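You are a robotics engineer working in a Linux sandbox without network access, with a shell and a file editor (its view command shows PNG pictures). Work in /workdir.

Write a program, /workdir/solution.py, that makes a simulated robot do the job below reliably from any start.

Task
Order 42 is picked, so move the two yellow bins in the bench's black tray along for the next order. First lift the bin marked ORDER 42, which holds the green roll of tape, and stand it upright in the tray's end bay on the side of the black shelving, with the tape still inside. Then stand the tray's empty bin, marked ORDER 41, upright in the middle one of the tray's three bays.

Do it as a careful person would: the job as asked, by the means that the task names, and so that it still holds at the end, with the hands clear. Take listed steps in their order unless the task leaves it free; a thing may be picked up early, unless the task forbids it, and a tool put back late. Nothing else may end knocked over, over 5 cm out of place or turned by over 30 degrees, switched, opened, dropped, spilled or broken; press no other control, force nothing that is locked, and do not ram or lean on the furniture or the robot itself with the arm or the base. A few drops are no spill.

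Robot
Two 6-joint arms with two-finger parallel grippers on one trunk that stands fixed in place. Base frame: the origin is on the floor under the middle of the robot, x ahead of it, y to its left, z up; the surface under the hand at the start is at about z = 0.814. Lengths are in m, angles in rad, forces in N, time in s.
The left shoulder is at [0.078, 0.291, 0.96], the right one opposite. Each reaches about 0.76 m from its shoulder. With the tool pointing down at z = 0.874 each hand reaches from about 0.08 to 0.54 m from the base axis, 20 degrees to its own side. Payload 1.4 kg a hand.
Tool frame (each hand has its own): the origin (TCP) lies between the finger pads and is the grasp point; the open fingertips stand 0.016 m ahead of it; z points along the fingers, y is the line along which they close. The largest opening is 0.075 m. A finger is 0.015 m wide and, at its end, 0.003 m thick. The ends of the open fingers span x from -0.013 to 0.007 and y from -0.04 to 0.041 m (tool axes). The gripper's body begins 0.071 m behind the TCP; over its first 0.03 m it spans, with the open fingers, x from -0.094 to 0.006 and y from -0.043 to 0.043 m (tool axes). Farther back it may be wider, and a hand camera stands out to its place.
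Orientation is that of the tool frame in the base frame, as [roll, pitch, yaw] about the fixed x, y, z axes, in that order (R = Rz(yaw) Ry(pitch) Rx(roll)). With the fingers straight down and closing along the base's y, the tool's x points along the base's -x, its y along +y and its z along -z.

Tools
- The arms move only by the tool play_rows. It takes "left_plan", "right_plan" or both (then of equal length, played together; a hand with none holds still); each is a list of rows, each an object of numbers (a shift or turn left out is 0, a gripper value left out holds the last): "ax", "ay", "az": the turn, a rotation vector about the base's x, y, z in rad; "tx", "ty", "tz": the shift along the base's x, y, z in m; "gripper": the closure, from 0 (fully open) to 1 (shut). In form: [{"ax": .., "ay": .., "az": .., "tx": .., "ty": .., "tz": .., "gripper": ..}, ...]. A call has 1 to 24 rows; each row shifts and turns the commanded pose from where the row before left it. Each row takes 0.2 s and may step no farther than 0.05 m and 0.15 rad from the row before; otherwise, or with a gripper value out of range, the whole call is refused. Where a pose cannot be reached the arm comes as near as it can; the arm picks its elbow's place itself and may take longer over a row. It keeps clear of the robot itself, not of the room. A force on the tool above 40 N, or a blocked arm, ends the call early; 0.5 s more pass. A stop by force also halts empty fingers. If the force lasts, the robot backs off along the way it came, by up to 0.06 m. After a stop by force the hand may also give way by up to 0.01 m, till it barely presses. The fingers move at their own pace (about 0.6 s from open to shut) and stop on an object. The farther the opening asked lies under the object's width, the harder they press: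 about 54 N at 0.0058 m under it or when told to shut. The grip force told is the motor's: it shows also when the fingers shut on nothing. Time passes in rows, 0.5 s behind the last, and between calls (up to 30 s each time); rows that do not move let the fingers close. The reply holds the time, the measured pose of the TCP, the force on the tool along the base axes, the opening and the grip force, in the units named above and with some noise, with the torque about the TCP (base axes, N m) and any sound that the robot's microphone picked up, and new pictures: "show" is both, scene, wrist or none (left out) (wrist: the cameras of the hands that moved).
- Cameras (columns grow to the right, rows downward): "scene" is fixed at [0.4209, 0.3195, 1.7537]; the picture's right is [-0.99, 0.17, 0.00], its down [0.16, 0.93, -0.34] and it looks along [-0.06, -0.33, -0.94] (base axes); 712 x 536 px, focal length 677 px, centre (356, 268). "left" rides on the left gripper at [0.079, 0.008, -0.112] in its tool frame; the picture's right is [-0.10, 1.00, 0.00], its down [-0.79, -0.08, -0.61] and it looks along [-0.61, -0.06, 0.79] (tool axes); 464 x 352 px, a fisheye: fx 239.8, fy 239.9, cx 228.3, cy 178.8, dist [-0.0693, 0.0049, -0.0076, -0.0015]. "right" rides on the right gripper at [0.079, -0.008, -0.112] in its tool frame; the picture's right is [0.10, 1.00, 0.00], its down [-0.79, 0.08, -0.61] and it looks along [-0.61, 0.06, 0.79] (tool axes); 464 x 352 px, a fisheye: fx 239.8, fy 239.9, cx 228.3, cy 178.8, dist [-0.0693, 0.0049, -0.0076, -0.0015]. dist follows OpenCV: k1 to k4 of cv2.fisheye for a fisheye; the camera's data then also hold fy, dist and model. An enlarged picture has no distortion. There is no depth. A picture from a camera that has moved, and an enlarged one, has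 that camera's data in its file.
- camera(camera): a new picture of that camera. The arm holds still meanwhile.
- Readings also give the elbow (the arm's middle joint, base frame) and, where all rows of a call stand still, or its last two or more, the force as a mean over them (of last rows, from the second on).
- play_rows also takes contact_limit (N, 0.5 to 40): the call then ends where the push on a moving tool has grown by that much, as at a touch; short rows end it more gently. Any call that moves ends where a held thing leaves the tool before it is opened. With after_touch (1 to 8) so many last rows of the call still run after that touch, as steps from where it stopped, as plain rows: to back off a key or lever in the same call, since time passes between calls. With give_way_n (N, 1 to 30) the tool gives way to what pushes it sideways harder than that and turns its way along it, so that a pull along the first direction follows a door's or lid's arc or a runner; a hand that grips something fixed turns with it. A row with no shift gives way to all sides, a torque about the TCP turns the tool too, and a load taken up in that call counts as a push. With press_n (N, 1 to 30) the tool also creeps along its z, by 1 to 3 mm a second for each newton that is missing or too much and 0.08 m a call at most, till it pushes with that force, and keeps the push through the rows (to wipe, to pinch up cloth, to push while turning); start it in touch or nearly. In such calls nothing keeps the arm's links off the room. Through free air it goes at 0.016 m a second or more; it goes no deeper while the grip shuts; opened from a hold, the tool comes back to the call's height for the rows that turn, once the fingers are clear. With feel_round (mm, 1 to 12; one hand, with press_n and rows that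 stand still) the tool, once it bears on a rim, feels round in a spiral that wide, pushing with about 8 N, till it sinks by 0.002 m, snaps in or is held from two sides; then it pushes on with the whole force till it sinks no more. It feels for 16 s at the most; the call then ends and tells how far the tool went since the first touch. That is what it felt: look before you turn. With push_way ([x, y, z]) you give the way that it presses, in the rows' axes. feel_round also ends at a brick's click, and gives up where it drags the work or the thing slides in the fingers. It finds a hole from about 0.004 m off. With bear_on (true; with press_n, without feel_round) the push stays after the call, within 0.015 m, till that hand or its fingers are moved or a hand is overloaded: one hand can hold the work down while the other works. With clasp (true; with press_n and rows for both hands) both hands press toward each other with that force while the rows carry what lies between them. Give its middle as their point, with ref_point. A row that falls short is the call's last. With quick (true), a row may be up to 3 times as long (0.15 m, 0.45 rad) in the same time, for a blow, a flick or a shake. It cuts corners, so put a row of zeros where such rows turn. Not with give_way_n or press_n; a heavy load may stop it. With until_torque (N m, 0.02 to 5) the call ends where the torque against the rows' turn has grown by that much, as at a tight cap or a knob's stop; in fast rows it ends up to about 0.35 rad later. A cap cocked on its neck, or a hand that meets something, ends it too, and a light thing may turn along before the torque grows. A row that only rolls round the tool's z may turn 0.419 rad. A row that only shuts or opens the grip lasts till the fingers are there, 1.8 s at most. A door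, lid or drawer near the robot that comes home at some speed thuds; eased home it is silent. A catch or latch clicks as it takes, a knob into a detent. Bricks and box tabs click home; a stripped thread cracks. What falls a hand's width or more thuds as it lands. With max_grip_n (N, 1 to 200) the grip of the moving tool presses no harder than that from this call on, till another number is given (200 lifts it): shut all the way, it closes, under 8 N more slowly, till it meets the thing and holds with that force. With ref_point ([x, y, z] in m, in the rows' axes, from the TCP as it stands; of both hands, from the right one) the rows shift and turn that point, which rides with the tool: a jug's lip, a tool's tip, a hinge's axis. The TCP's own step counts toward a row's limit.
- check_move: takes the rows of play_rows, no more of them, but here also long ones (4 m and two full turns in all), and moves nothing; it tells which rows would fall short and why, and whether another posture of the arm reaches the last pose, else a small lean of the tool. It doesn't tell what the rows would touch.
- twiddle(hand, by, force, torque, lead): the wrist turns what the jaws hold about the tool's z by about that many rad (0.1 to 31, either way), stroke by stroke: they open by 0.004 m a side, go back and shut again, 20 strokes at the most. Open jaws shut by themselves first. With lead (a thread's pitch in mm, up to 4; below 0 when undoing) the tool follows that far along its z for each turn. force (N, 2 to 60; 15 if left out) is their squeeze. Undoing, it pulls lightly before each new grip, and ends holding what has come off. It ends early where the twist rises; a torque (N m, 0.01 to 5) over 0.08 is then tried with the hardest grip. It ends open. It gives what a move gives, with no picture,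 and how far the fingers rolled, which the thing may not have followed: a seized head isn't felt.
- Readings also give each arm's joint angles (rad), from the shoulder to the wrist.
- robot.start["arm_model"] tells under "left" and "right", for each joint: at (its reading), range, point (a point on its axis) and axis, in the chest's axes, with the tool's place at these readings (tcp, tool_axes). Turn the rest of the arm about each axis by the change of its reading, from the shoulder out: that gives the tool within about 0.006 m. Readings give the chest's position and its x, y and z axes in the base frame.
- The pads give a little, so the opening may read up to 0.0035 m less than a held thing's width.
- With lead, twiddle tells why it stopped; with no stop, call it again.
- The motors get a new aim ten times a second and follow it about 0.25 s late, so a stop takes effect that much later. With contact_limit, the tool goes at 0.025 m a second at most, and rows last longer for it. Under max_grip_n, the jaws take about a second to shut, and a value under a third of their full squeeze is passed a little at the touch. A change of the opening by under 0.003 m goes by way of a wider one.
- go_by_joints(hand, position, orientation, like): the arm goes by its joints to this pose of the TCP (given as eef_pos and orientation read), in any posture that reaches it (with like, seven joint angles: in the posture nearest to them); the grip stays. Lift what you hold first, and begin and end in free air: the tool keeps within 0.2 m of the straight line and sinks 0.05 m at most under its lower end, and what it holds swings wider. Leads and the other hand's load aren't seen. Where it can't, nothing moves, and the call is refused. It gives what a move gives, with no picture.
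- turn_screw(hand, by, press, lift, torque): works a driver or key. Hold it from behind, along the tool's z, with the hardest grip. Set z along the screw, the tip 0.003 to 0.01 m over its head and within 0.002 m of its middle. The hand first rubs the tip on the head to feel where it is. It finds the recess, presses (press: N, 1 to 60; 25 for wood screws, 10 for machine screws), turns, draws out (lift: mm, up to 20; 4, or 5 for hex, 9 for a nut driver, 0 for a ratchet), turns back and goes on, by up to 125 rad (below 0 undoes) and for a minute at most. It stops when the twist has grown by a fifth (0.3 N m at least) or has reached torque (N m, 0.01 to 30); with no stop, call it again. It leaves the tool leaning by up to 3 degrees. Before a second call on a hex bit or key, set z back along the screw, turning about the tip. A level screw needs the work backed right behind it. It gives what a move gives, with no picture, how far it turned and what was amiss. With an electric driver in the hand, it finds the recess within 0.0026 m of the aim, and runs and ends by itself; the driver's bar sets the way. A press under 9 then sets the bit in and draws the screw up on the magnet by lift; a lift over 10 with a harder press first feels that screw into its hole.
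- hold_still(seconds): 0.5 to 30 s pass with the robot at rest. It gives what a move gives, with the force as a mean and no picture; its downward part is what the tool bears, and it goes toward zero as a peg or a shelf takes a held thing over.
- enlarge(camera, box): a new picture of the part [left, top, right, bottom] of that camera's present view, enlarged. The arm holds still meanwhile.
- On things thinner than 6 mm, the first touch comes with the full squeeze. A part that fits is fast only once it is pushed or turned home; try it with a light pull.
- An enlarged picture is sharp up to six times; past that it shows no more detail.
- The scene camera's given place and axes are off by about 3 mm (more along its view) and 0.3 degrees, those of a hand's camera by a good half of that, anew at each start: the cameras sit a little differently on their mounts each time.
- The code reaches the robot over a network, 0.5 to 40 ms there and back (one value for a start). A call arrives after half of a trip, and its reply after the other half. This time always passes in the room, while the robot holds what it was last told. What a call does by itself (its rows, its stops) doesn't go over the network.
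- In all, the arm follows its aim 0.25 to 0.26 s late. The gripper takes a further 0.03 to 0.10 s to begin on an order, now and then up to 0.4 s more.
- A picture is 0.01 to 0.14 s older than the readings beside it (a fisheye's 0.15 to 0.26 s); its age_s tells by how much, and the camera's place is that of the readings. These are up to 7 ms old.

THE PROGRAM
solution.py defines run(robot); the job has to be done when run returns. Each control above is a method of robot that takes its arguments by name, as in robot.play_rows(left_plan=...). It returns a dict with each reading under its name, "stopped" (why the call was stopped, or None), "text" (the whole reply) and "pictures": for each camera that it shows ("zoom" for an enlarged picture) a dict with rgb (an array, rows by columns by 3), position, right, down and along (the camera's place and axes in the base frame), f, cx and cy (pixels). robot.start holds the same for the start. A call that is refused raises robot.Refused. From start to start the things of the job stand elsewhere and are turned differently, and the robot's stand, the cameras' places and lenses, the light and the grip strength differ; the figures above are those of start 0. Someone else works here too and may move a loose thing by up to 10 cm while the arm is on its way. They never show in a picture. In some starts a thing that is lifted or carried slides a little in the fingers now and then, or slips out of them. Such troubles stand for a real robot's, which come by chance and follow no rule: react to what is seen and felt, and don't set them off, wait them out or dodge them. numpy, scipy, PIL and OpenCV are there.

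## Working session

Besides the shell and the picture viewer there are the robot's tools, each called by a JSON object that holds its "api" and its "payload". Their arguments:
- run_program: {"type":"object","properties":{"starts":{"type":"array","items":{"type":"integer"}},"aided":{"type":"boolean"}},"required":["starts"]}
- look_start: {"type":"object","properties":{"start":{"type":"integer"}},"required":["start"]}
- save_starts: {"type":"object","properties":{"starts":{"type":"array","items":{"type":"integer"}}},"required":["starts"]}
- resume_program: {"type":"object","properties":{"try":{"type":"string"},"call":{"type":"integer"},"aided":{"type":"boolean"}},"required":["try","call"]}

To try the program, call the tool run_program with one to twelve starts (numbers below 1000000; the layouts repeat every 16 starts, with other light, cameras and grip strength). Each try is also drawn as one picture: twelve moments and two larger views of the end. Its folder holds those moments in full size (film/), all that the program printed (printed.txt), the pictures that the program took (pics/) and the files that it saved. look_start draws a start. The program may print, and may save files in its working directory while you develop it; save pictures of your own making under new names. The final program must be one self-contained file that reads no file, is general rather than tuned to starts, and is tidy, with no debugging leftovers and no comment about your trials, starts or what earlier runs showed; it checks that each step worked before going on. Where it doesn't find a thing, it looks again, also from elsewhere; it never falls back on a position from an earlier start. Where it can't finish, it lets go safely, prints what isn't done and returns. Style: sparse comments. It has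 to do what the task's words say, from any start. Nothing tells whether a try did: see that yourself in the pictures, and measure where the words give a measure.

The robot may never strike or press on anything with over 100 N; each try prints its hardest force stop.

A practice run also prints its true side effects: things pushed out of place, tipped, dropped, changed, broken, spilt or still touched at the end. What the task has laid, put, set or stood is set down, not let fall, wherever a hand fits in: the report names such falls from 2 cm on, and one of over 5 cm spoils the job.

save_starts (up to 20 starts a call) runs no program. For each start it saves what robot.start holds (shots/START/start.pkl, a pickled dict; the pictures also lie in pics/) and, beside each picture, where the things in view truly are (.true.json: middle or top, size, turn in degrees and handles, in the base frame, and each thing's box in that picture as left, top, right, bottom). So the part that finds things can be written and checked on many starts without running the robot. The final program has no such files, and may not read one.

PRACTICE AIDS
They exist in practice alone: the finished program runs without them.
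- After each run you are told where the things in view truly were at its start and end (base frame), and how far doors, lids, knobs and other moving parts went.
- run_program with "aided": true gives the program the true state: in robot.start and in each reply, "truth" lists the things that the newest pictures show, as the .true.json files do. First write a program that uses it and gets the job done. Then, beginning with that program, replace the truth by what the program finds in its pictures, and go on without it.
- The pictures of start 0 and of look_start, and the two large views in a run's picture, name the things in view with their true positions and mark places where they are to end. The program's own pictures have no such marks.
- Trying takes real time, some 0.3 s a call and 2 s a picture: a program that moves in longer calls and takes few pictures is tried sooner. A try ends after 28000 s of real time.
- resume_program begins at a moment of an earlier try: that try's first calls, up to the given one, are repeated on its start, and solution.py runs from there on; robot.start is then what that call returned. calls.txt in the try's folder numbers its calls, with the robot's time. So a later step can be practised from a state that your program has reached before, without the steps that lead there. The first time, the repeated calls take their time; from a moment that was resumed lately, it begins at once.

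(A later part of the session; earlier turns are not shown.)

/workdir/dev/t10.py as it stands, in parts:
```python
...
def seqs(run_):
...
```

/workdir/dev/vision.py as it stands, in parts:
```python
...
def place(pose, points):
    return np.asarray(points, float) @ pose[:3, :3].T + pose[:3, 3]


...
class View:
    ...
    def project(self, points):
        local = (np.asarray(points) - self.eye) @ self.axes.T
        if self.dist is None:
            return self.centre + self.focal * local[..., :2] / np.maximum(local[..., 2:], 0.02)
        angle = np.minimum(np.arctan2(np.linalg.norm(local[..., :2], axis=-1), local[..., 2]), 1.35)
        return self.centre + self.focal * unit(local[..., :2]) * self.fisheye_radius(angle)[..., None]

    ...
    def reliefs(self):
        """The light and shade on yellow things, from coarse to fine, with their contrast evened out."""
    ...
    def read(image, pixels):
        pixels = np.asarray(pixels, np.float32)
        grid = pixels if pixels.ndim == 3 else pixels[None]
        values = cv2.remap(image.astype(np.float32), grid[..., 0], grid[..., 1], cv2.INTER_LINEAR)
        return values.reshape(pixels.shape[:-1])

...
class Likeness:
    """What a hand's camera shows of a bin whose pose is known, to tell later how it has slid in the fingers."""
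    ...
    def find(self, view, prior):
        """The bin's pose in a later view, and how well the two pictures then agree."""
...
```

```bash
cd /workdir && cat dev/harness.py dev/drop.py dev/t10.py dev/t11.py dev/t12.py dev/mont.py dev/draw.py; ls runs/011_start23 runs/011_start23/pics | head -50
```

```text
# ===== practice harness =====
import pickle, time as _time
np.set_printoptions(suppress=True, linewidth=200)
_LOG = []
def _f6(d): return '[' + ' '.join(f'{v*1000:.0f}' for v in d[:3]) + ' | ' + ' '.join(f'{np.degrees(v):.1f}' for v in d[3:]) + ']'
class _Rec:
    def __init__(s, robot):
        s._r = robot; s.start = robot.start; s.Refused = robot.Refused; s.n = 0; s.truth = []
        _LOG.append(('start', {}, robot.start))
    def __getattr__(s, name):
        def call(**kw):
            r = getattr(s._r, name)(**kw); s.n += 1
            _LOG.append((name, kw, r))
            t = [t for t in r.get('truth') or [] if t['name'] == 'parts bin' and t['centre'][2] < 1.0]
            if t: s.truth = t
            if name == 'play_rows':
                extra = [l for l in r['text'].split('\n') if not l.startswith(('time', 'left_', 'right_', 'chest', 'left joints', 'right joints'))]
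                if r['stopped'] or extra: print(f'   !! call {s.n} t={r["time"]}', r['stopped'], extra)
            return r
        return call
def _yaw(p): return np.degrees(np.arctan2(p[1, 0], p[0, 0]))
def _state(cell, p, arm, tag):
    rob = cell.robot; c = place(p, (0, 0, 0.0635)); fh = place(p, BIN_FOOT)[:, 2] - FLOOR
    s = f'{tag:7s}#{rob.n} t={cell.reading["time"]:.0f} est {(c*1000).round().astype(int)} y{_yaw(p):.1f} t{np.degrees(tilt_of(p)):.1f} f{fh.min()*1000:.0f}'
    if rob.truth:
        t = min(rob.truth, key=lambda t: np.linalg.norm(np.array(t['centre']) - c))
        s += f' TRUE d{((c-t["centre"])*1000).round().astype(int)} y{t["yaw"]+90:.0f} t{t["tilt"]} f{(t["foot_top_z"][0]-FLOOR)*1000:.0f}'
    if arm: s += f' err{_f6(arm.error)} lag{_f6(arm.lag())} gap{arm.gap()*1000:.1f}'
    return s
_shares = []
_bf = best_fit
def best_fit(*a):
    r = _bf(*a); _shares.append(f'{r[1]:.2f}'); return r
_lf = Likeness.find
def _find(*a):
    r = _lf(*a); _shares.append(f'L{r[1]:.2f}'); return r
Likeness.find = _find
def _wrap(meth):
    f = getattr(Transfer, meth)
    def g(tr, *a):
        _shares.clear()
        now = lambda: tr.start if tr.held is None else tr.bin_pose()
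        try: r = f(tr, *a)
        except Setback:
            print(_state(tr.cell, now(), tr.arm, meth + '!'), *_shares); raise
        x = ''
        if meth in ('track', 'take'):
            G = np.linalg.inv(tr.held); x = 'grasp' + _f6(np.r_[G[:3, 3], turn_between(hand_turn(0), G)])
        if meth == 'set_down':
            if tr.cell.robot.truth: tr.cell.look_closely(now())
            x = f'F{tr.cell.reading[tr.arm.hand+"_force"]}'
        print(_state(tr.cell, now(), tr.arm, meth), x, *_shares); return r
    setattr(Transfer, meth, g)
for _m in ('sight', 'take', 'track', 'set_down'): _wrap(_m)
_sv = Bench.survey
def _survey(job):
    _shares.clear(); _sv(job)
    job.cell.robot.truth = [t for l in _LOG[-3:] for t in l[2].get('truth') or [] if t['name'] == 'parts bin' and t['centre'][2] < 1.0]
    for n in (FULL, EMPTY): print(_state(job.cell, job.bins[n], None, 'survey'), 'in bay frame', _f6(difference(job.bay(n), job.bins[n])), job.tape_seen, *_shares[3:])
Bench.survey = _survey
_run = run
def run(robot):
    import io, contextlib
    out = io.StringIO()
    try:
        with contextlib.redirect_stdout(out): _run(_Rec(robot))
    finally:
        pickle.dump(_LOG, open('log.pkl', 'wb')); open('trace.txt', 'w').write(out.getvalue())
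        print('\n'.join(l[:170] for l in out.getvalue().split('\n') if not l.startswith(('sight ', 'take ', 'track ', 'set_down', 'survey'))))

# ===== practice: deliberate drops =====
_rng = None; _count = {}; _at = {}
_bring = Transfer.bring
def _b(tr, target, across):
    global _rng
    if _rng is None: _rng = np.random.default_rng(int(abs(tr.cell.scene.eye.sum()) * 1e6))
    n = _count[tr.name] = _count.get(tr.name, -1) + 1
    at = _at.setdefault(tr.name, _rng.integers(1, 5))
    if n == at:
        tool = target @ np.linalg.inv(tr.held); share = _rng.uniform(0.1, 0.9)
        tr.arm.step(difference(tr.arm.pose(), tool) * share, SLOW)
        tr.arm.grip(0.7)
        if _rng.random() < 0.5: tr.arm.step(np.array([0, 0, 0.012, 0, 0, 0]), SLOW)
        tr.arm.grip(1.0)
        print(f'DROP {tr.name} leg {n} share {share:.2f} gap {tr.arm.gap()*1000:.1f}')
    return _bring(tr, target, across)
Transfer.bring = _b
import sys,pickle,re,glob
sys.path.insert(0,'dev')
import clean
from clean import *
from multiprocessing import Pool
np.set_printoptions(suppress=True,linewidth=200)
def f6(d): return '[' + ' '.join(f'{v*1000:4.0f}' for v in d[:3]) + ' |' + ' '.join(f'{np.degrees(v):5.1f}' for v in d[3:]) + ']'
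def seqs(run_):
    L=pickle.load(open(run_+'/log.pkl','rb')); tr=open(run_+'/trace.txt').read().split('\n')
    takes={}
    for l in tr:
        if l.startswith('take '):
            g=np.array(re.findall(r'-?[\d.]+',l.split('grasp[')[1].split(']')[0]),float)
            takes[int(l.split('#')[1].split()[0])]=np.linalg.inv(frame(g[:3]/1000,np.radians(g[3:]))@hand_turn(0))
    out=[]; reading=L[0][2]
    for i,(n,kw,r) in enumerate(L):
        if n=='play_rows': reading=r
        if n=='camera' and kw['camera']!='scene' and reading[kw['camera']+'_finger_gap']<0.03:
            h=kw['camera']; item=(i,tool_pose(reading,h),View(r['pictures'][h],gripper_hulls(reading,h)))
            if i in takes: out.append((h,takes[i],[item]))
            else: out[-1][2].append(item)
    return out
def one(run_):
    txt=[]
    for h,held,items in seqs(run_):
        ref=Likeness(items[0][2],items[0][1]@held); h0=held; s=f'{run_[-8:]} {h[0]}'
        for i,tool,v in items[1:]:
            seen,a=ref.find(v,(tool@held,tool[:3,3],np.array([0.003,0.002,0.01,*np.radians([2,5,1])])))
            held=np.linalg.inv(tool)@seen
            d=difference(np.linalg.inv(h0),np.linalg.inv(held))
            s+=f' [{d[0]*1000:3.0f}{d[2]*1000:3.0f}{np.degrees(d[3]):5.1f}{np.degrees(d[4]):5.1f} {a:.2f}]'
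        txt.append(s)
    return '\n'.join(txt)
if __name__=='__main__':
    with Pool(2) as p: print('\n'.join(p.map(one,sys.argv[1:])))
from t10 import *
# real slides from the earlier logs, with the first lifted picture as the reference
for run_,h,idx in (('runs/008_start3','left',(62,67,72,75,78)),('runs/009_start9','right',(20,23,26,29,33)),('runs/008_start3','left',(62,72))):
    L=pickle.load(open(run_+'/log.pkl','rb')); reading=L[0][2]; items=[]
    for i,(n,kw,r) in enumerate(L):
        if n=='play_rows': reading=r
        if i in idx: items.append((tool_pose(reading,h),View(r['pictures'][h],gripper_hulls(reading,h))))
    side=1 if h=='left' else -1
    h0=held=np.linalg.inv(frame((-0.008,side*0.063,0.101),(-side*0.045,0,0))@hand_turn(np.radians(22)))
    ref=Likeness(items[0][1],items[0][0]@held); s=''
    for tool,v in items[1:]:
        seen,a=ref.find(v,(tool@held,tool[:3,3],np.array([0.003,0.002,0.01,*np.radians([2,5,1])])))
        held=np.linalg.inv(tool)@seen; d=difference(np.linalg.inv(h0),np.linalg.inv(held))
        s+=f' [{d[0]*1000:3.0f}{d[2]*1000:3.0f}{np.degrees(d[3]):5.1f}{np.degrees(d[4]):5.1f} {a:.2f}]'
    print(s)
from t10 import *
def hulls(reading,hand,inner=0.003,outer=0.03,tipin=-0.001):
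    half = reading[f"{hand}_finger_gap"] / 2
    hs = [box((-0.095, 0.006), (-0.075, 0.075), (-0.073, -0.1))]
    for side in (-1, 1):
        hs.append(np.vstack([box((-0.006, 0.006), side * (half + np.array([tipin, 0.006])), [0.018]),
                                box((-0.075, 0.004), side * (half + np.array([inner, outer])), [-0.06, -0.075])]))
    return [place(tool_pose(reading, hand), hull) for hull in hs]
rows=[]
for run_,idxs in (('runs/010_start10',(15,67)),('runs/010_start15',(15,52)),('runs/010_start0',(17,50))):
    L=pickle.load(open(run_+'/log.pkl','rb')); reading=L[0][2]; row=[]
    for i,(n,kw,r) in enumerate(L):
        if n=='play_rows': reading=r
        if i in idxs:
            h=kw['camera']; pic=r['pictures'][h]; im=(255*(pic['rgb'][:,:,::-1]/255)**0.6).astype(np.uint8).copy()
            v=View(pic); im=cv2.resize(im,None,fx=3,fy=3,interpolation=cv2.INTER_CUBIC)
            for hs,col in ((gripper_hulls(reading,h),(0,0,255)),(hulls(reading,h),(255,0,0))):
                for H in hs: cv2.polylines(im,[cv2.convexHull(np.rint(v.project(H)*3+1).astype(np.int32))],True,col,1)
            row.append(im[380:880,400:1000])
    rows.append(np.vstack(row))
cv2.imwrite('/tmp/m.png',np.hstack(rows))
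import sys,cv2,numpy as np
out=sys.argv[1]; cols=int(sys.argv[2]); H=int(sys.argv[3]); fs=sys.argv[4:]
gam=1
ims=[]
for f in fs:
    g=1
    if '@' in f: f,g=f.split('@'); g=float(g)
    im=cv2.imread(f); im=(255*(im/255.)**g).astype(np.uint8)
    im=cv2.resize(im,(int(im.shape[1]*H/im.shape[0]),H),interpolation=cv2.INTER_AREA if H<im.shape[0] else cv2.INTER_CUBIC)
    cv2.putText(im,f.split('/')[-1][:-4],(4,14),0,0.5,(255,0,255),1); ims.append(im)
rows=[np.hstack(ims[i:i+cols]) for i in range(0,len(ims),cols)]
W=max(r.shape[1] for r in rows)
cv2.imwrite(out,np.vstack([np.pad(r,((0,0),(0,W-r.shape[1]),(0,0))) for r in rows]))
from vision import *
import vision
def draw(pic,view,poses,tray=None,scale=1):
    im=np.ascontiguousarray(pic['rgb'][:,:,::-1]).copy()
    m=view.free<0.5; im[m]=(im[m]*0.6+np.array([90,0,0])).astype(np.uint8)
    im=cv2.resize(im,None,fx=scale,fy=scale,interpolation=cv2.INTER_CUBIC)
    def dots(P,col):
        if len(P):
            for u in (view.project(P)+0.5)*scale-0.5: cv2.circle(im,(int(u[0]*16),int(u[1]*16)),12,col,-1,cv2.LINE_AA,4)
    for k,p in enumerate(poses):
        o=[q for j,q in enumerate(poses) if j!=k]
        dots(bin_outline(view,p,o)[0],(0,0,255)); dots(seen_edges(view,p,o,BIN.creases)[0],(255,0,0))
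    if tray is not None: dots(place(tray,tray_edges()[0]),(0,255,0))
    return im
def tpose(t):
    return frame((*t['centre'][:2],FLOOR),(0,0,np.radians(t['yaw']+90)))
def fmt(p):
    return f"[{p[0,3]*1000:6.1f} {p[1,3]*1000:6.1f} {p[2,3]*1000:6.1f}] {np.degrees(Rotation.from_matrix(p[:3,:3]).as_rotvec()).round(1)}"
runs/011_start23:
calls.txt
film
film.png
log.pkl
pics
printed.txt
solution.py
trace.txt

runs/011_start23/pics:
000_left.json
000_left.png
000_right.json
000_right.png
000_scene.json
000_scene.png
003_scene.json
003_scene.png
004_zoom.json
004_zoom.png
005_zoom.json
005_zoom.png
008_right.json
008_right.png
009_zoom.json
009_zoom.png
013_right.json
013_right.png
014_zoom.json
014_zoom.png
017_right.json
017_right.png
022_right.json
022_right.png
023_zoom.json
023_zoom.png
025_right.json
025_right.png
026_zoom.json
026_zoom.png
029_right.json
029_right.png
030_zoom.json
030_zoom.png
039_right.json
039_right.png
040_zoom.json
040_zoom.png
044_zoom.json
```

```bash
cd /workdir && cat runs/011_start23/trace.txt | cut -c1-260 | tail -120
```

```text
survey #5 t=4 est [509 -34 878] y0.9 t0.0 f0 TRUE d[1 0 1] y1 t0 f0 in bay frame [29 175 0 | -0.0 -0.0 0.8] True 1.00 0.78 0.98 0.78
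survey #5 t=4 est [511 134 878] y0.3 t0.0 f0 TRUE d[0 1 1] y0 t0 f0 in bay frame [31 174 0 | -0.0 -0.0 0.2] True 1.00 0.78 0.98 0.78
sight  #8 t=10 est [509 -34 878] y0.9 t0.0 f0 TRUE d[1 0 1] y1 t0 f0 err[7 -1 -6 | -1.8 1.5 -0.3] lag[0 1 -2 | -0.5 0.6 -0.0] gap75.1  0.99 0.87
sight  #12 t=16 est [509 -34 878] y0.9 t0.0 f0 TRUE d[1 0 1] y1 t0 f0 err[7 -3 -5 | -0.1 1.3 0.6] lag[1 -2 -6 | -0.0 0.3 -0.2] gap75.1  0.95 0.71
take   #15 t=19 est [509 -34 878] y0.9 t0.0 f0 TRUE d[1 3 0] y1 t0 f0 err[7 -3 -5 | -0.1 1.3 0.6] lag[1 -1 -5 | -0.8 0.3 0.0] gap10.8 grasp[-9 -67 102 | 1.1 -22.2 -0.1] 0.95 0.71
track  #20 t=23 est [493 -43 908] y-0.2 t3.4 f26 TRUE d[0 0 4] y0 t4 f21 err[6 -7 -2 | -0.5 0.9 0.6] lag[5 8 19 | 2.6 -3.0 -0.2] gap10.0 grasp[-9 -66 103 | 3.4 -22.1 -0.4] L0.89 0.89
track  #23 t=26 est [493 -32 910] y0.4 t0.5 f32 TRUE d[0 0 3] y0 t1 f28 err[6 -6 -3 | -0.7 0.8 1.0] lag[6 6 17 | 2.9 -2.8 -0.3] gap10.0 grasp[-9 -66 103 | 3.4 -22.1 -0.3] L0.92 0.89
track  #26 t=28 est [490 -74 911] y-0.4 t0.4 f33 TRUE d[ 0 -1  4] y0 t1 f28 err[5 -4 -1 | -0.6 0.8 0.7] lag[7 4 17 | 2.4 -2.8 -0.0] gap10.0 grasp[-9 -66 103 | 3.5 -22.2 -0.5] L0.91 0.93
DROP ORDER 42 leg 2 share 0.30 gap 12.1
track! #35 t=39 est [ 486 -114  894] y0.2 t2.7 f13 TRUE d[ 1 -1  2] y0 t3 f11 err[1 -2 -1 | 0.0 0.8 0.7] lag[-13 -12 -9 | -3.2 3.4 -0.4] gap11.4 L0.81 0.83
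set_down#38 t=44 est [ 479 -120  894] y-0.6 t3.7 f12 TRUE d[ 2 -1  1] y-1 t4 f9 err[1 -2 -1 | 0.0 0.8 0.7] lag[-4 -5 -3 | -1.0 0.7 0.4] gap11.4 F[4.5, 1.8, 2.4]
Looking again: ORDER 42 has slid to the fingertips.
survey #45 t=51 est [ 477 -106  890] y-1.1 t11.9 f-1 TRUE d[ 1 -1  1] y-1 t11 f-1 in bay frame [-4 89 14 | -11.9 -0.3 -1.2] True 1.00 0.81 0.97 0.84
survey #45 t=51 est [511 134 878] y0.3 t0.0 f0 TRUE d[0 1 1] y0 t0 f0 in bay frame [31 174 0 | -0.0 -0.0 0.2] True 1.00 0.81 0.97 0.84
sight  #48 t=56 est [ 477 -106  890] y-1.1 t11.9 f-1 TRUE d[ 1 -1  1] y-1 t11 f-1 err[7 -5 -6 | -0.9 1.1 0.5] lag[1 3 -1 | -0.7 0.4 -0.3] gap74.8  0.97 0.93
sight  #52 t=62 est [ 477 -106  890] y-1.1 t11.9 f-1 TRUE d[ 1 -1  1] y-1 t11 f-1 err[7 -4 -6 | -0.5 1.1 0.6] lag[1 -1 -5 | 0.0 0.9 0.4] gap74.8  0.95 0.91
take   #54 t=64 est [ 477 -106  890] y-1.1 t11.9 f-1 TRUE d[ 0 -3  1] y-1 t11 f-1 err[7 -4 -6 | -0.5 1.1 0.6] lag[-0 -3 -4 | -0.6 0.8 -0.1] gap11.2 grasp[-8 -63 103 | 0.6 -22.2 -0.2] 0.95 0.91
track  #60 t=70 est [ 477 -120  909] y0.5 t1.1 f30 TRUE d[0 0 4] y1 t1 f26 err[7 -1 -2 | -0.8 0.4 1.2] lag[7 7 18 | 2.4 -3.3 -0.2] gap10.8 grasp[-9 -63 105 | 0.9 -22.6 -0.2] L0.87 0.96
track  #64 t=74 est [ 480 -161  911] y-0.0 t0.5 f33 TRUE d[ 0 -1  3] y0 t1 f29 err[7 0 -1 | -0.6 0.0 1.0] lag[6 4 14 | 1.7 -2.8 0.2] gap10.8 grasp[-9 -63 106 | 0.9 -23.1 -0.2] L0.84 0.89
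track  #67 t=77 est [ 480 -207  910] y0.2 t1.3 f31 TRUE d[0 0 3] y0 t1 f28 err[7 1 -1 | 0.5 -0.0 1.2] lag[7 4 14 | 1.7 -2.8 0.2] gap10.8 grasp[-9 -63 106 | 0.8 -23.1 -0.1] L0.83 0.98
set_down#70 t=82 est [ 479 -207  881] y0.5 t1.0 f2 TRUE d[-1  1  3] y0 t0 f0 err[7 1 -1 | 0.5 -0.0 1.2] lag[7 4 2 | 0.4 -0.7 -0.1] gap10.8 F[-5.1, -0.5, -1.8]
survey #77 t=89 est [ 481 -210  878] y0.3 t0.0 f0 TRUE d[ 1 -2  1] y0 t0 f0 in bay frame [0 -1 0 | -0.0 0.0 0.2] True 0.97 0.85 1.00 0.81
survey #77 t=89 est [511 134 878] y0.3 t0.0 f0 TRUE d[0 1 1] y0 t0 f0 in bay frame [31 174 0 | -0.0 -0.0 0.2] True 0.97 0.85 1.00 0.81
sight  #80 t=94 est [511 134 878] y0.3 t0.0 f0 TRUE d[26 11  1] y-1 t0 f0 err[18 11 -4 | 0.8 0.5 3.4] lag[1 -2 -1 | 0.1 0.3 0.1] gap75.0  0.95 0.70
sight! #83 t=100 est [511 134 878] y0.3 t0.0 f0 TRUE d[26 11  1] y-1 t0 f0 err[18 11 -4 | 0.8 0.5 3.4] lag[-0 1 -5 | -0.2 0.7 -0.5] gap75.0 0.98
take!  #83 t=100 est [511 134 878] y0.3 t0.0 f0 TRUE d[26 11  1] y-1 t0 f0 err[18 11 -4 | 0.8 0.5 3.4] lag[-0 1 -5 | -0.2 0.7 -0.5] gap75.0 0.98
Looking again: ORDER 41 is not where the hand expected it.
survey #90 t=108 est [ 481 -210  878] y0.3 t0.0 f0 TRUE d[ 1 -2  1] y0 t0 f0 in bay frame [0 -1 0 | -0.0 0.0 0.2] True 0.97 0.84 0.97 0.77
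survey #90 t=108 est [485 124 878] y-0.6 t0.0 f0 TRUE d[0 1 1] y-1 t0 f0 in bay frame [5 164 0 | -0.0 0.0 -0.7] True 0.97 0.84 0.97 0.77
sight  #93 t=114 est [485 124 878] y-0.6 t0.0 f0 TRUE d[0 1 1] y-1 t0 f0 err[1 5 -4 | 0.2 2.1 1.6] lag[3 -2 -1 | 0.2 0.3 -0.1] gap75.2  0.98 0.78
sight  #97 t=120 est [485 124 878] y-0.6 t0.0 f0 TRUE d[0 1 1] y-1 t0 f0 err[1 3 -4 | -0.1 2.4 1.4] lag[1 1 -5 | 0.1 0.6 -0.2] gap75.2  0.97 0.76
take   #102 t=125 est [485 124 878] y-0.6 t0.0 f0 TRUE d[ 0  3 -1] y-1 t1 f0 err[1 3 -4 | -0.1 2.4 1.4] lag[-1 5 1 | 1.2 0.3 -0.3] gap9.9 grasp[-9 63 101 | -1.1 -21.8 0.4] 0.97 0.76
track  #107 t=130 est [483 127 909] y0.3 t2.7 f28 TRUE d[0 0 3] y0 t4 f24 err[2 3 -1 | 0.5 1.5 1.4] lag[8 -6 17 | -2.1 -2.8 -0.3] gap9.8 grasp[-9 62 101 | -2.6 -22.2 0.8] L0.72 0.94
track  #112 t=138 est [482  82 910] y0.1 t0.2 f32 TRUE d[-1 -1  3] y0 t1 f27 err[2 2 -1 | 0.6 1.3 1.3] lag[7 -5 6 | -1.4 -1.1 -0.2] gap9.8 grasp[-9 62 100 | -2.8 -22.5 0.7] L0.66 0.96
DROP ORDER 41 leg 2 share 0.39 gap 10.6
track! #122 t=153 est [481  36 896] y0.3 t3.3 f14 TRUE d[ 0 -1  4] y0 t2 f12 err[-1 5 -1 | -0.4 1.8 1.2] lag[-7 -7 -47 | 0.8 5.0 0.2] gap10.7 L0.50 0.94
set_down#125 t=160 est [482  35 899] y0.3 t3.5 f15 TRUE d[ 1 -1  7] y0 t2 f12 err[-1 5 -1 | -0.4 1.8 1.2] lag[-7 -6 -7 | -0.4 1.6 0.2] gap10.7 F[1.1, 2.9, 1.0]
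Looking again: ORDER 41 has slid to the fingertips.
survey #132 t=167 est [ 481 -210  878] y0.3 t0.0 f0 TRUE d[ 1 -2  1] y0 t0 f0 in bay frame [0 -1 0 | -0.0 0.0 0.2] True 0.95 0.92 0.97 0.84
survey #132 t=167 est [479  25 890] y0.9 t9.9 f1 TRUE d[0 0 1] y1 t10 f-1 in bay frame [-1 76 14 | 9.8 -0.3 0.8] True 0.95 0.92 0.97 0.84
sight  #135 t=174 est [479  25 890] y0.9 t9.9 f1 TRUE d[0 0 1] y1 t10 f-1 err[3 6 -5 | 1.5 0.8 1.6] lag[1 2 -1 | 0.8 0.4 0.2] gap75.0  0.99 0.88
sight  #139 t=180 est [479  25 890] y0.9 t9.9 f1 TRUE d[0 0 1] y1 t10 f-1 err[3 5 -4 | 0.3 1.3 1.1] lag[-0 0 -4 | 0.1 0.5 -0.1] gap75.0  0.96 0.89
take   #144 t=187 est [479  25 890] y0.9 t9.9 f1 TRUE d[ 0 -1  0] y1 t12 f-1 err[3 5 -4 | 0.3 1.3 1.1] lag[-0 3 1 | 1.1 -0.2 0.1] gap10.3 grasp[-10 63 103 | -0.5 -21.9 0.2] 0.96 0.89
track  #150 t=192 est [478  36 910] y0.2 t2.7 f27 TRUE d[ 1 -3  5] y0 t4 f20 err[2 3 -2 | 2.0 -0.9 0.8] lag[7 -6 18 | -2.3 -2.8 0.1] gap10.1 grasp[-12 63 103 | -0.0 -26.1 -0.2] L0.57 0.87
track  #155 t=201 est [475  -3 905] y0.2 t5.7 f17 TRUE d[-7 -5 -1] y0 t3 f22 err[2 3 -2 | 2.0 -0.9 0.8] lag[6 -6 7 | -1.4 -1.7 0.1] gap10.1 grasp[-11 63 110 | 1.0 -31.9 -0.6] L0.53 0.46
track  #160 t=209 est [476  -3 905] y-0.2 t1.2 f25 TRUE d[-9 -5 -2] y0 t8 f9 err[2 3 -2 | 2.0 -0.9 0.8] lag[7 -4 22 | -2.2 -3.3 0.2] gap10.1 grasp[-9 63 112 | 1.3 -32.8 -0.5] L0.60 0.60
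track  #165 t=218 est [482 -42 908] y0.1 t4.0 f23 TRUE d[-8 -8 -5] y1 t10 f11 err[4 3 -4 | 0.4 1.4 0.6] lag[6 -6 8 | -1.5 -1.9 0.6] gap10.1 grasp[-10 63 113 | 1.5 -34.2 -0.9] L0.60 0.72
track  #170 t=226 est [476 -41 903] y-0.1 t1.8 f22 TRUE d[-12  -8  -8] y1 t14 f-1 err[4 3 -4 | 0.4 1.4 0.6] lag[6 -4 22 | -2.3 -3.3 0.2] gap10.1 grasp[-8 63 116 | 1.9 -36.0 -0.8] L0.57 0.51
track  #173 t=232 est [477 -40 912] y0.0 t0.6 f33 TRUE d[-13  -8  -6] y1 t15 f4 err[4 3 -4 | 0.4 1.4 0.6] lag[7 -6 21 | -2.2 -3.4 0.1] gap10.1 grasp[-6 63 115 | 2.0 -35.3 -0.7] L0.56 0.50
set_down#180 t=244 est [490 -49 893] y0.7 t6.3 f2 TRUE d[-7 -9 -7] y2 t10 f-3 err[4 3 -4 | 0.4 1.4 0.6] lag[-2 -0 -3 | 0.4 0.1 -0.3] gap10.1 F[3.5, -2.4, 3.4]
survey #187 t=252 est [ 481 -210  878] y0.3 t0.0 f0 TRUE d[ 1 -2  1] y0 t0 f0 in bay frame [0 -1 0 | -0.0 0.0 0.2] True 0.94 0.75 0.97 0.85
survey #187 t=252 est [496 -39 878] y1.1 t0.0 f0 TRUE d[1 0 1] y1 t0 f0 in bay frame [16 1 0 | -0.0 0.0 1.0] True 0.94 0.75 0.97 0.85
Done: ORDER 42 stands in the end bay with its tape, and ORDER 41 in the middle bay.
```

```bash
cd /workdir && ls runs/011_start23/pics | grep -E "left.png" | tr '\n' ' '; python3 dev/t10.py runs/011_*
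```

```text
000_left.png 093_left.png 098_left.png 109_left.png 113_left.png 120_left.png 125_left.png 131_left.png 143_left.png 157_left.png 162_left.png 169_left.png 174_left.png 180_left.png 186_left.png 191_left.png 197_left.png 200_left.png _start16 r [  0  3  0.4  0.4 0.71]
_start16 r [ -0 11  0.3  1.0 0.72] [ -1 13 -0.3  1.0 0.74] [ -0  9  1.6  0.6 0.73] [ -0  9  1.4  0.8 0.75] [ -0 10  1.4  0.8 0.73] [ -1  8  2.2  0.7 0.72]
_start16 l [ -1  0 -3.1  0.2 0.84] [ -2  1 -3.0  0.3 0.80] [ -3 -2 -3.3  1.5 0.80] [ -1 -3 -3.4  1.7 0.77] [ -4 -0 -7.2 -1.7 0.54] [ -6 -1 -7.8 -1.8 0.66] [ -8  7 -6.5  0.4 0.61] [-10  9 -6.1  0.7 0.66]
_start18 r [ -1  1  1.6  0.0 0.81] [ -1 -0  1.8 -0.2 0.84]
_start18 r [ -0  2  0.9  0.2 0.88] [ -0  2  1.0  0.2 0.88] [ -0  2  1.0  0.1 0.87] [ -0  1  1.3  0.1 0.86] [  0  0  1.7 -0.1 0.86] [  1 -0  1.9  0.0 0.83]
_start18 l [ -2  0 -2.7 -0.1 0.81] [ -5  1 -2.5 -0.2 0.82] [ -7 -0 -2.9 -0.4 0.74] [ -7 -1 -3.2 -0.4 0.71] [ -8 15 -4.0 -2.2 0.53] [ -8 25 -2.6  0.1 0.67]
_start21 r [ -3  2  0.3 -0.7 0.78] [ -3  2  0.5 -0.4 0.76] [ -2 13 -1.5  1.9 0.73] [ -1 14 -1.8  2.4 0.77]
_start21 l [ -1  1 -0.7 -0.0 0.65] [ -0  1 -1.0 -0.2 0.66] [ -0  4 -3.2  0.1 0.41] [  0 34 -4.5  0.8 0.37]
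_start21 l [ -1  1 -1.0  0.2 0.76] [ -0  0 -1.0  0.1 0.79] [ -0  0 -1.2  0.1 0.78] [  0  0 -1.3  0.2 0.74]
_start23 r [  0  0  2.2 -0.0 0.89] [  0  0  2.4  0.1 0.92] [  0  0  2.3 -0.1 0.91] [  2 24  1.2 -1.5 0.81]
_start23 r [ -0  2  0.3 -0.4 0.88] [ -0  2  0.6 -0.3 0.85] [ -0  2  0.5 -0.8 0.84]
_start23 l [  0 -1 -1.7 -0.4 0.73] [  1 -1 -1.9 -0.7 0.67] [  5 28 -1.0 -2.0 0.50]
_start23 l [ -3  0  0.5 -4.4 0.56] [ -1  7  1.6-10.0 0.54] [  1  9  1.8-11.5 0.60] [  3 10  1.6-11.5 0.60] [  4 14  2.2-14.5 0.58] [  6 15  2.7-15.1 0.57]
_start28 r [  2  2  0.2  2.0 0.74] [  1  2  0.0  1.8 0.73] [  0  0  0.8  1.7 0.74] [ -0 -0  1.4  1.8 0.73] [  1  2  0.5  2.4 0.70] [  3 30  2.9  1.2 0.69]
_start28 l [ -2  1 -1.2 -0.2 0.67] [ -4  2 -1.0 -0.5 0.67] [ -3  1 -1.4 -0.5 0.69] [ -2 -1 -1.9 -0.3 0.68] [ -1 17 -2.5 -3.6 0.63] [  2 26 -1.2 -1.0 0.73] [  3 27 -0.9 -0.7 0.76]
_start29 r [ -0  1  1.8 -0.1 0.82] [ -1  1  1.9  0.0 0.86] [ -0  1  1.9 -0.1 0.85] [ -0  1  1.9 -0.1 0.84]
_start29 r [ -1  4 -0.4  0.3 0.78] [ -1  4 -0.4  0.2 0.78] [ -2  5 -0.5  0.3 0.79] [ -2  4 -0.3  0.1 0.79]
_start29 l [  0 -0 -1.4 -0.3 0.49]
_start29 l [ -3 -0 -2.3 -0.3 0.88] [ -5  0 -2.2 -0.1 0.85] [ -6  0 -2.4 -0.3 0.82] [ -5 -0 -2.5 -0.5 0.86] [ -6  0 -2.4 -0.3 0.82] [ -7  0 -2.3 -0.4 0.79]
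```

```bash
cd /workdir && P=runs/011_start23/pics; python3 dev/mont.py /tmp/m.png 4 352 $P/120_left.png@0.7 $P/125_left.png@0.7 $P/131_left.png@0.7 $P/162_left.png@0.7 $P/169_left.png@0.7 $P/174_left.png@0.7 $P/180_left.png@0.7 $P/186_left.png@0.7 $P/191_left.png@0.7 $P/197_left.png@0.7 $P/200_left.png@0.7
```

```text
(no output)
```

View /tmp/m.png

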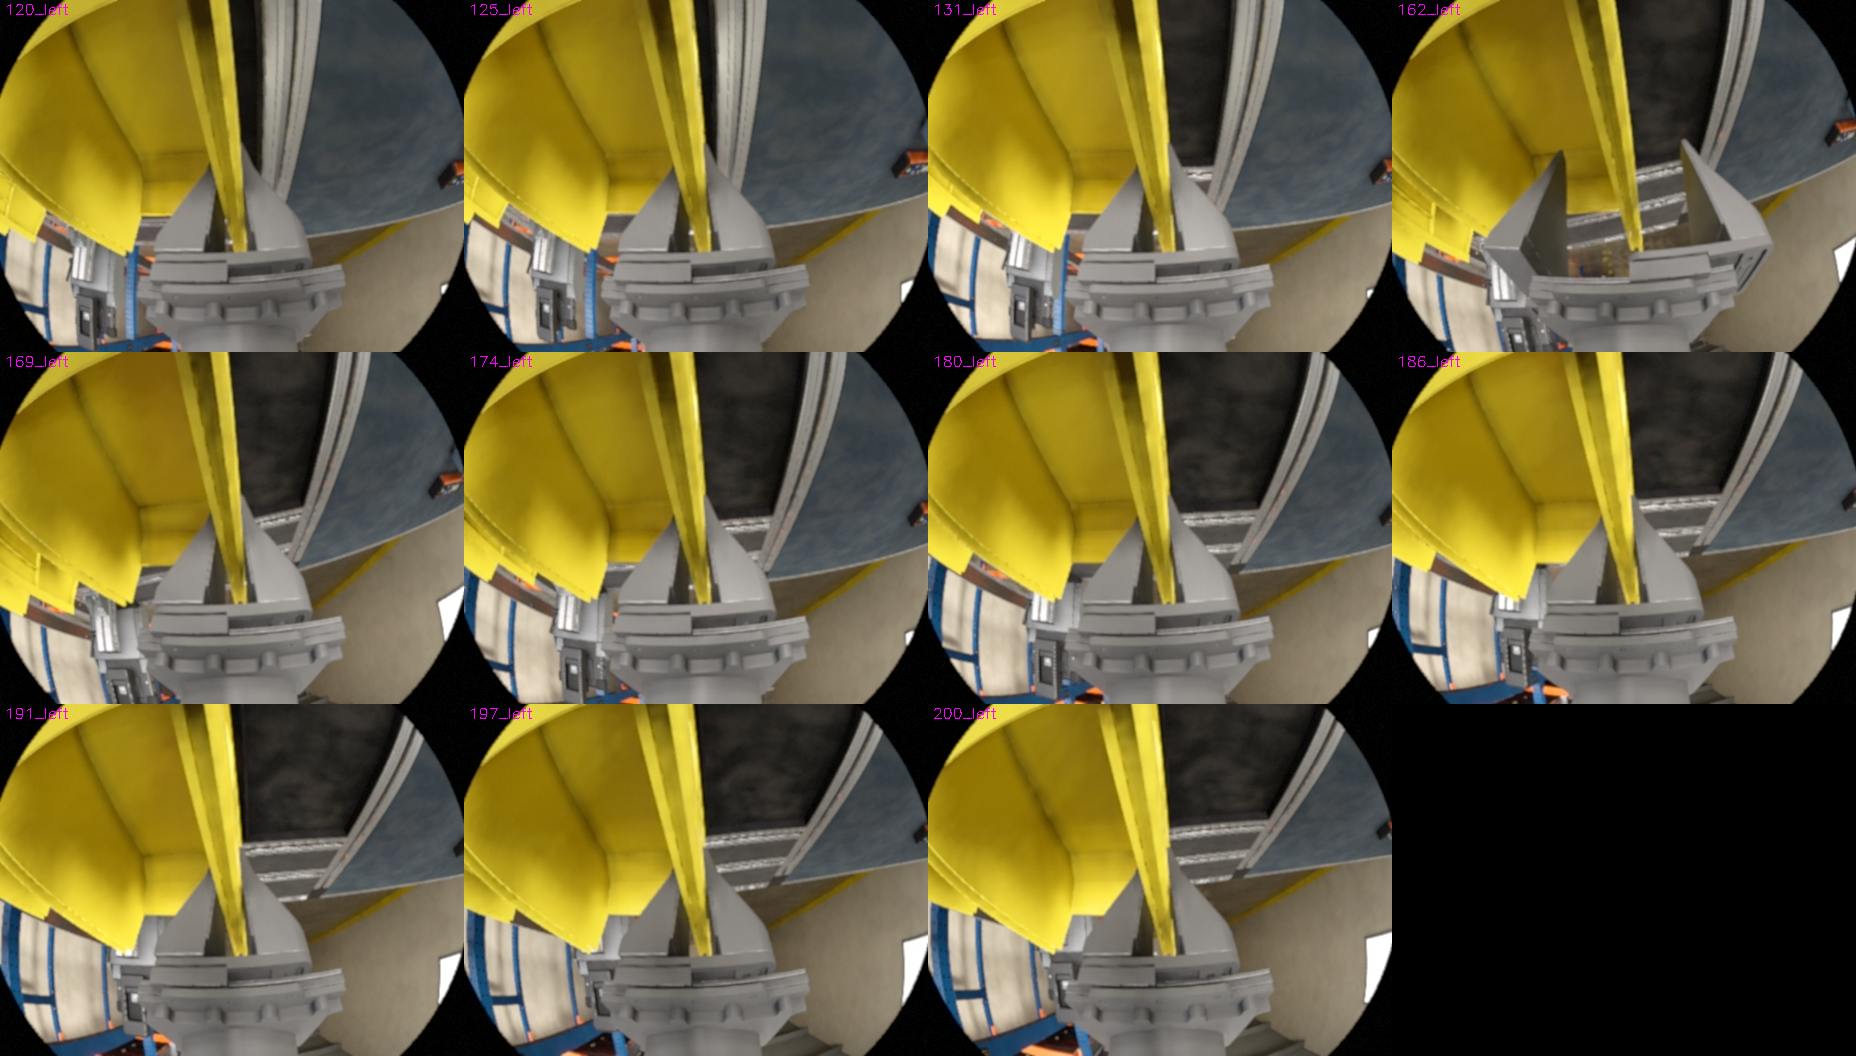

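```bash
cd /workdir && cat > dev/t13.py <<'EOF'
from t10 import *
run_=sys.argv[1]; k=int(sys.argv[2])
h,held,items=seqs(run_)[k]
ref=Likeness(items[0][2],items[0][1]@held)
rows=[]
spread=np.array([0.003,0.002,0.01,*np.radians([2,5,1])])
h0=held
for i,tool,v in items[:4]:
    if i!=items[0][0]:
        seen,a=ref.find(v,(tool@held,tool[:3,3],spread)); held=np.linalg.inv(tool)@seen
    rel=list(v.reliefs())
    row=[]
    for lev in (0,2):
        im=cv2.cvtColor(np.clip(rel[lev]*60+128,0,255).astype(np.uint8),cv2.COLOR_GRAY2BGR)
        im[v.free<.5]//=2
        if lev==2:
            im2=im.copy()
            for u in v.project(place(tool@held,ref.points)): im2[int(np.clip(u[1],0,351)),int(np.clip(u[0],0,463))]=(0,0,255)
            row+= [im,im2]
        else: row.append(im)
    px=v.project(place(tool@h0,ref.points)); keep=v.read(v.free,px)>.9
    print(i,'corr at grasp pose',[round(np.corrcoef(v.read(r,px)[keep],val[keep])[0,1],2) for r,val in zip(rel,ref.values)], 'at found',
      [round(np.corrcoef(v.read(r,v.project(place(tool@held,ref.points)))[keep],val[keep])[0,1],2) for r,val in zip(rel,ref.values)])
    rows.append(np.hstack([x[:290,:330] for x in row]))
cv2.imwrite('/tmp/m.png',cv2.resize(np.hstack([np.vstack(rows[:2]),np.vstack(rows[2:])]),None,fx=1,fy=1))
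EOF
python3 dev/t13.py runs/011_start23 3
```

```text
144 corr at grasp pose [np.float64(1.0), np.float64(1.0), np.float64(1.0)] at found [np.float64(1.0), np.float64(1.0), np.float64(1.0)]
149 corr at grasp pose [np.float64(0.85), np.float64(0.64), np.float64(0.36)] at found [np.float64(0.85), np.float64(0.72), np.float64(0.57)]
154 corr at grasp pose [np.float64(0.86), np.float64(0.66), np.float64(0.35)] at found [np.float64(0.85), np.float64(0.7), np.float64(0.55)]
159 corr at grasp pose [np.float64(0.85), np.float64(0.64), np.float64(0.28)] at found [np.float64(0.82), np.float64(0.73), np.float64(0.6)]
```

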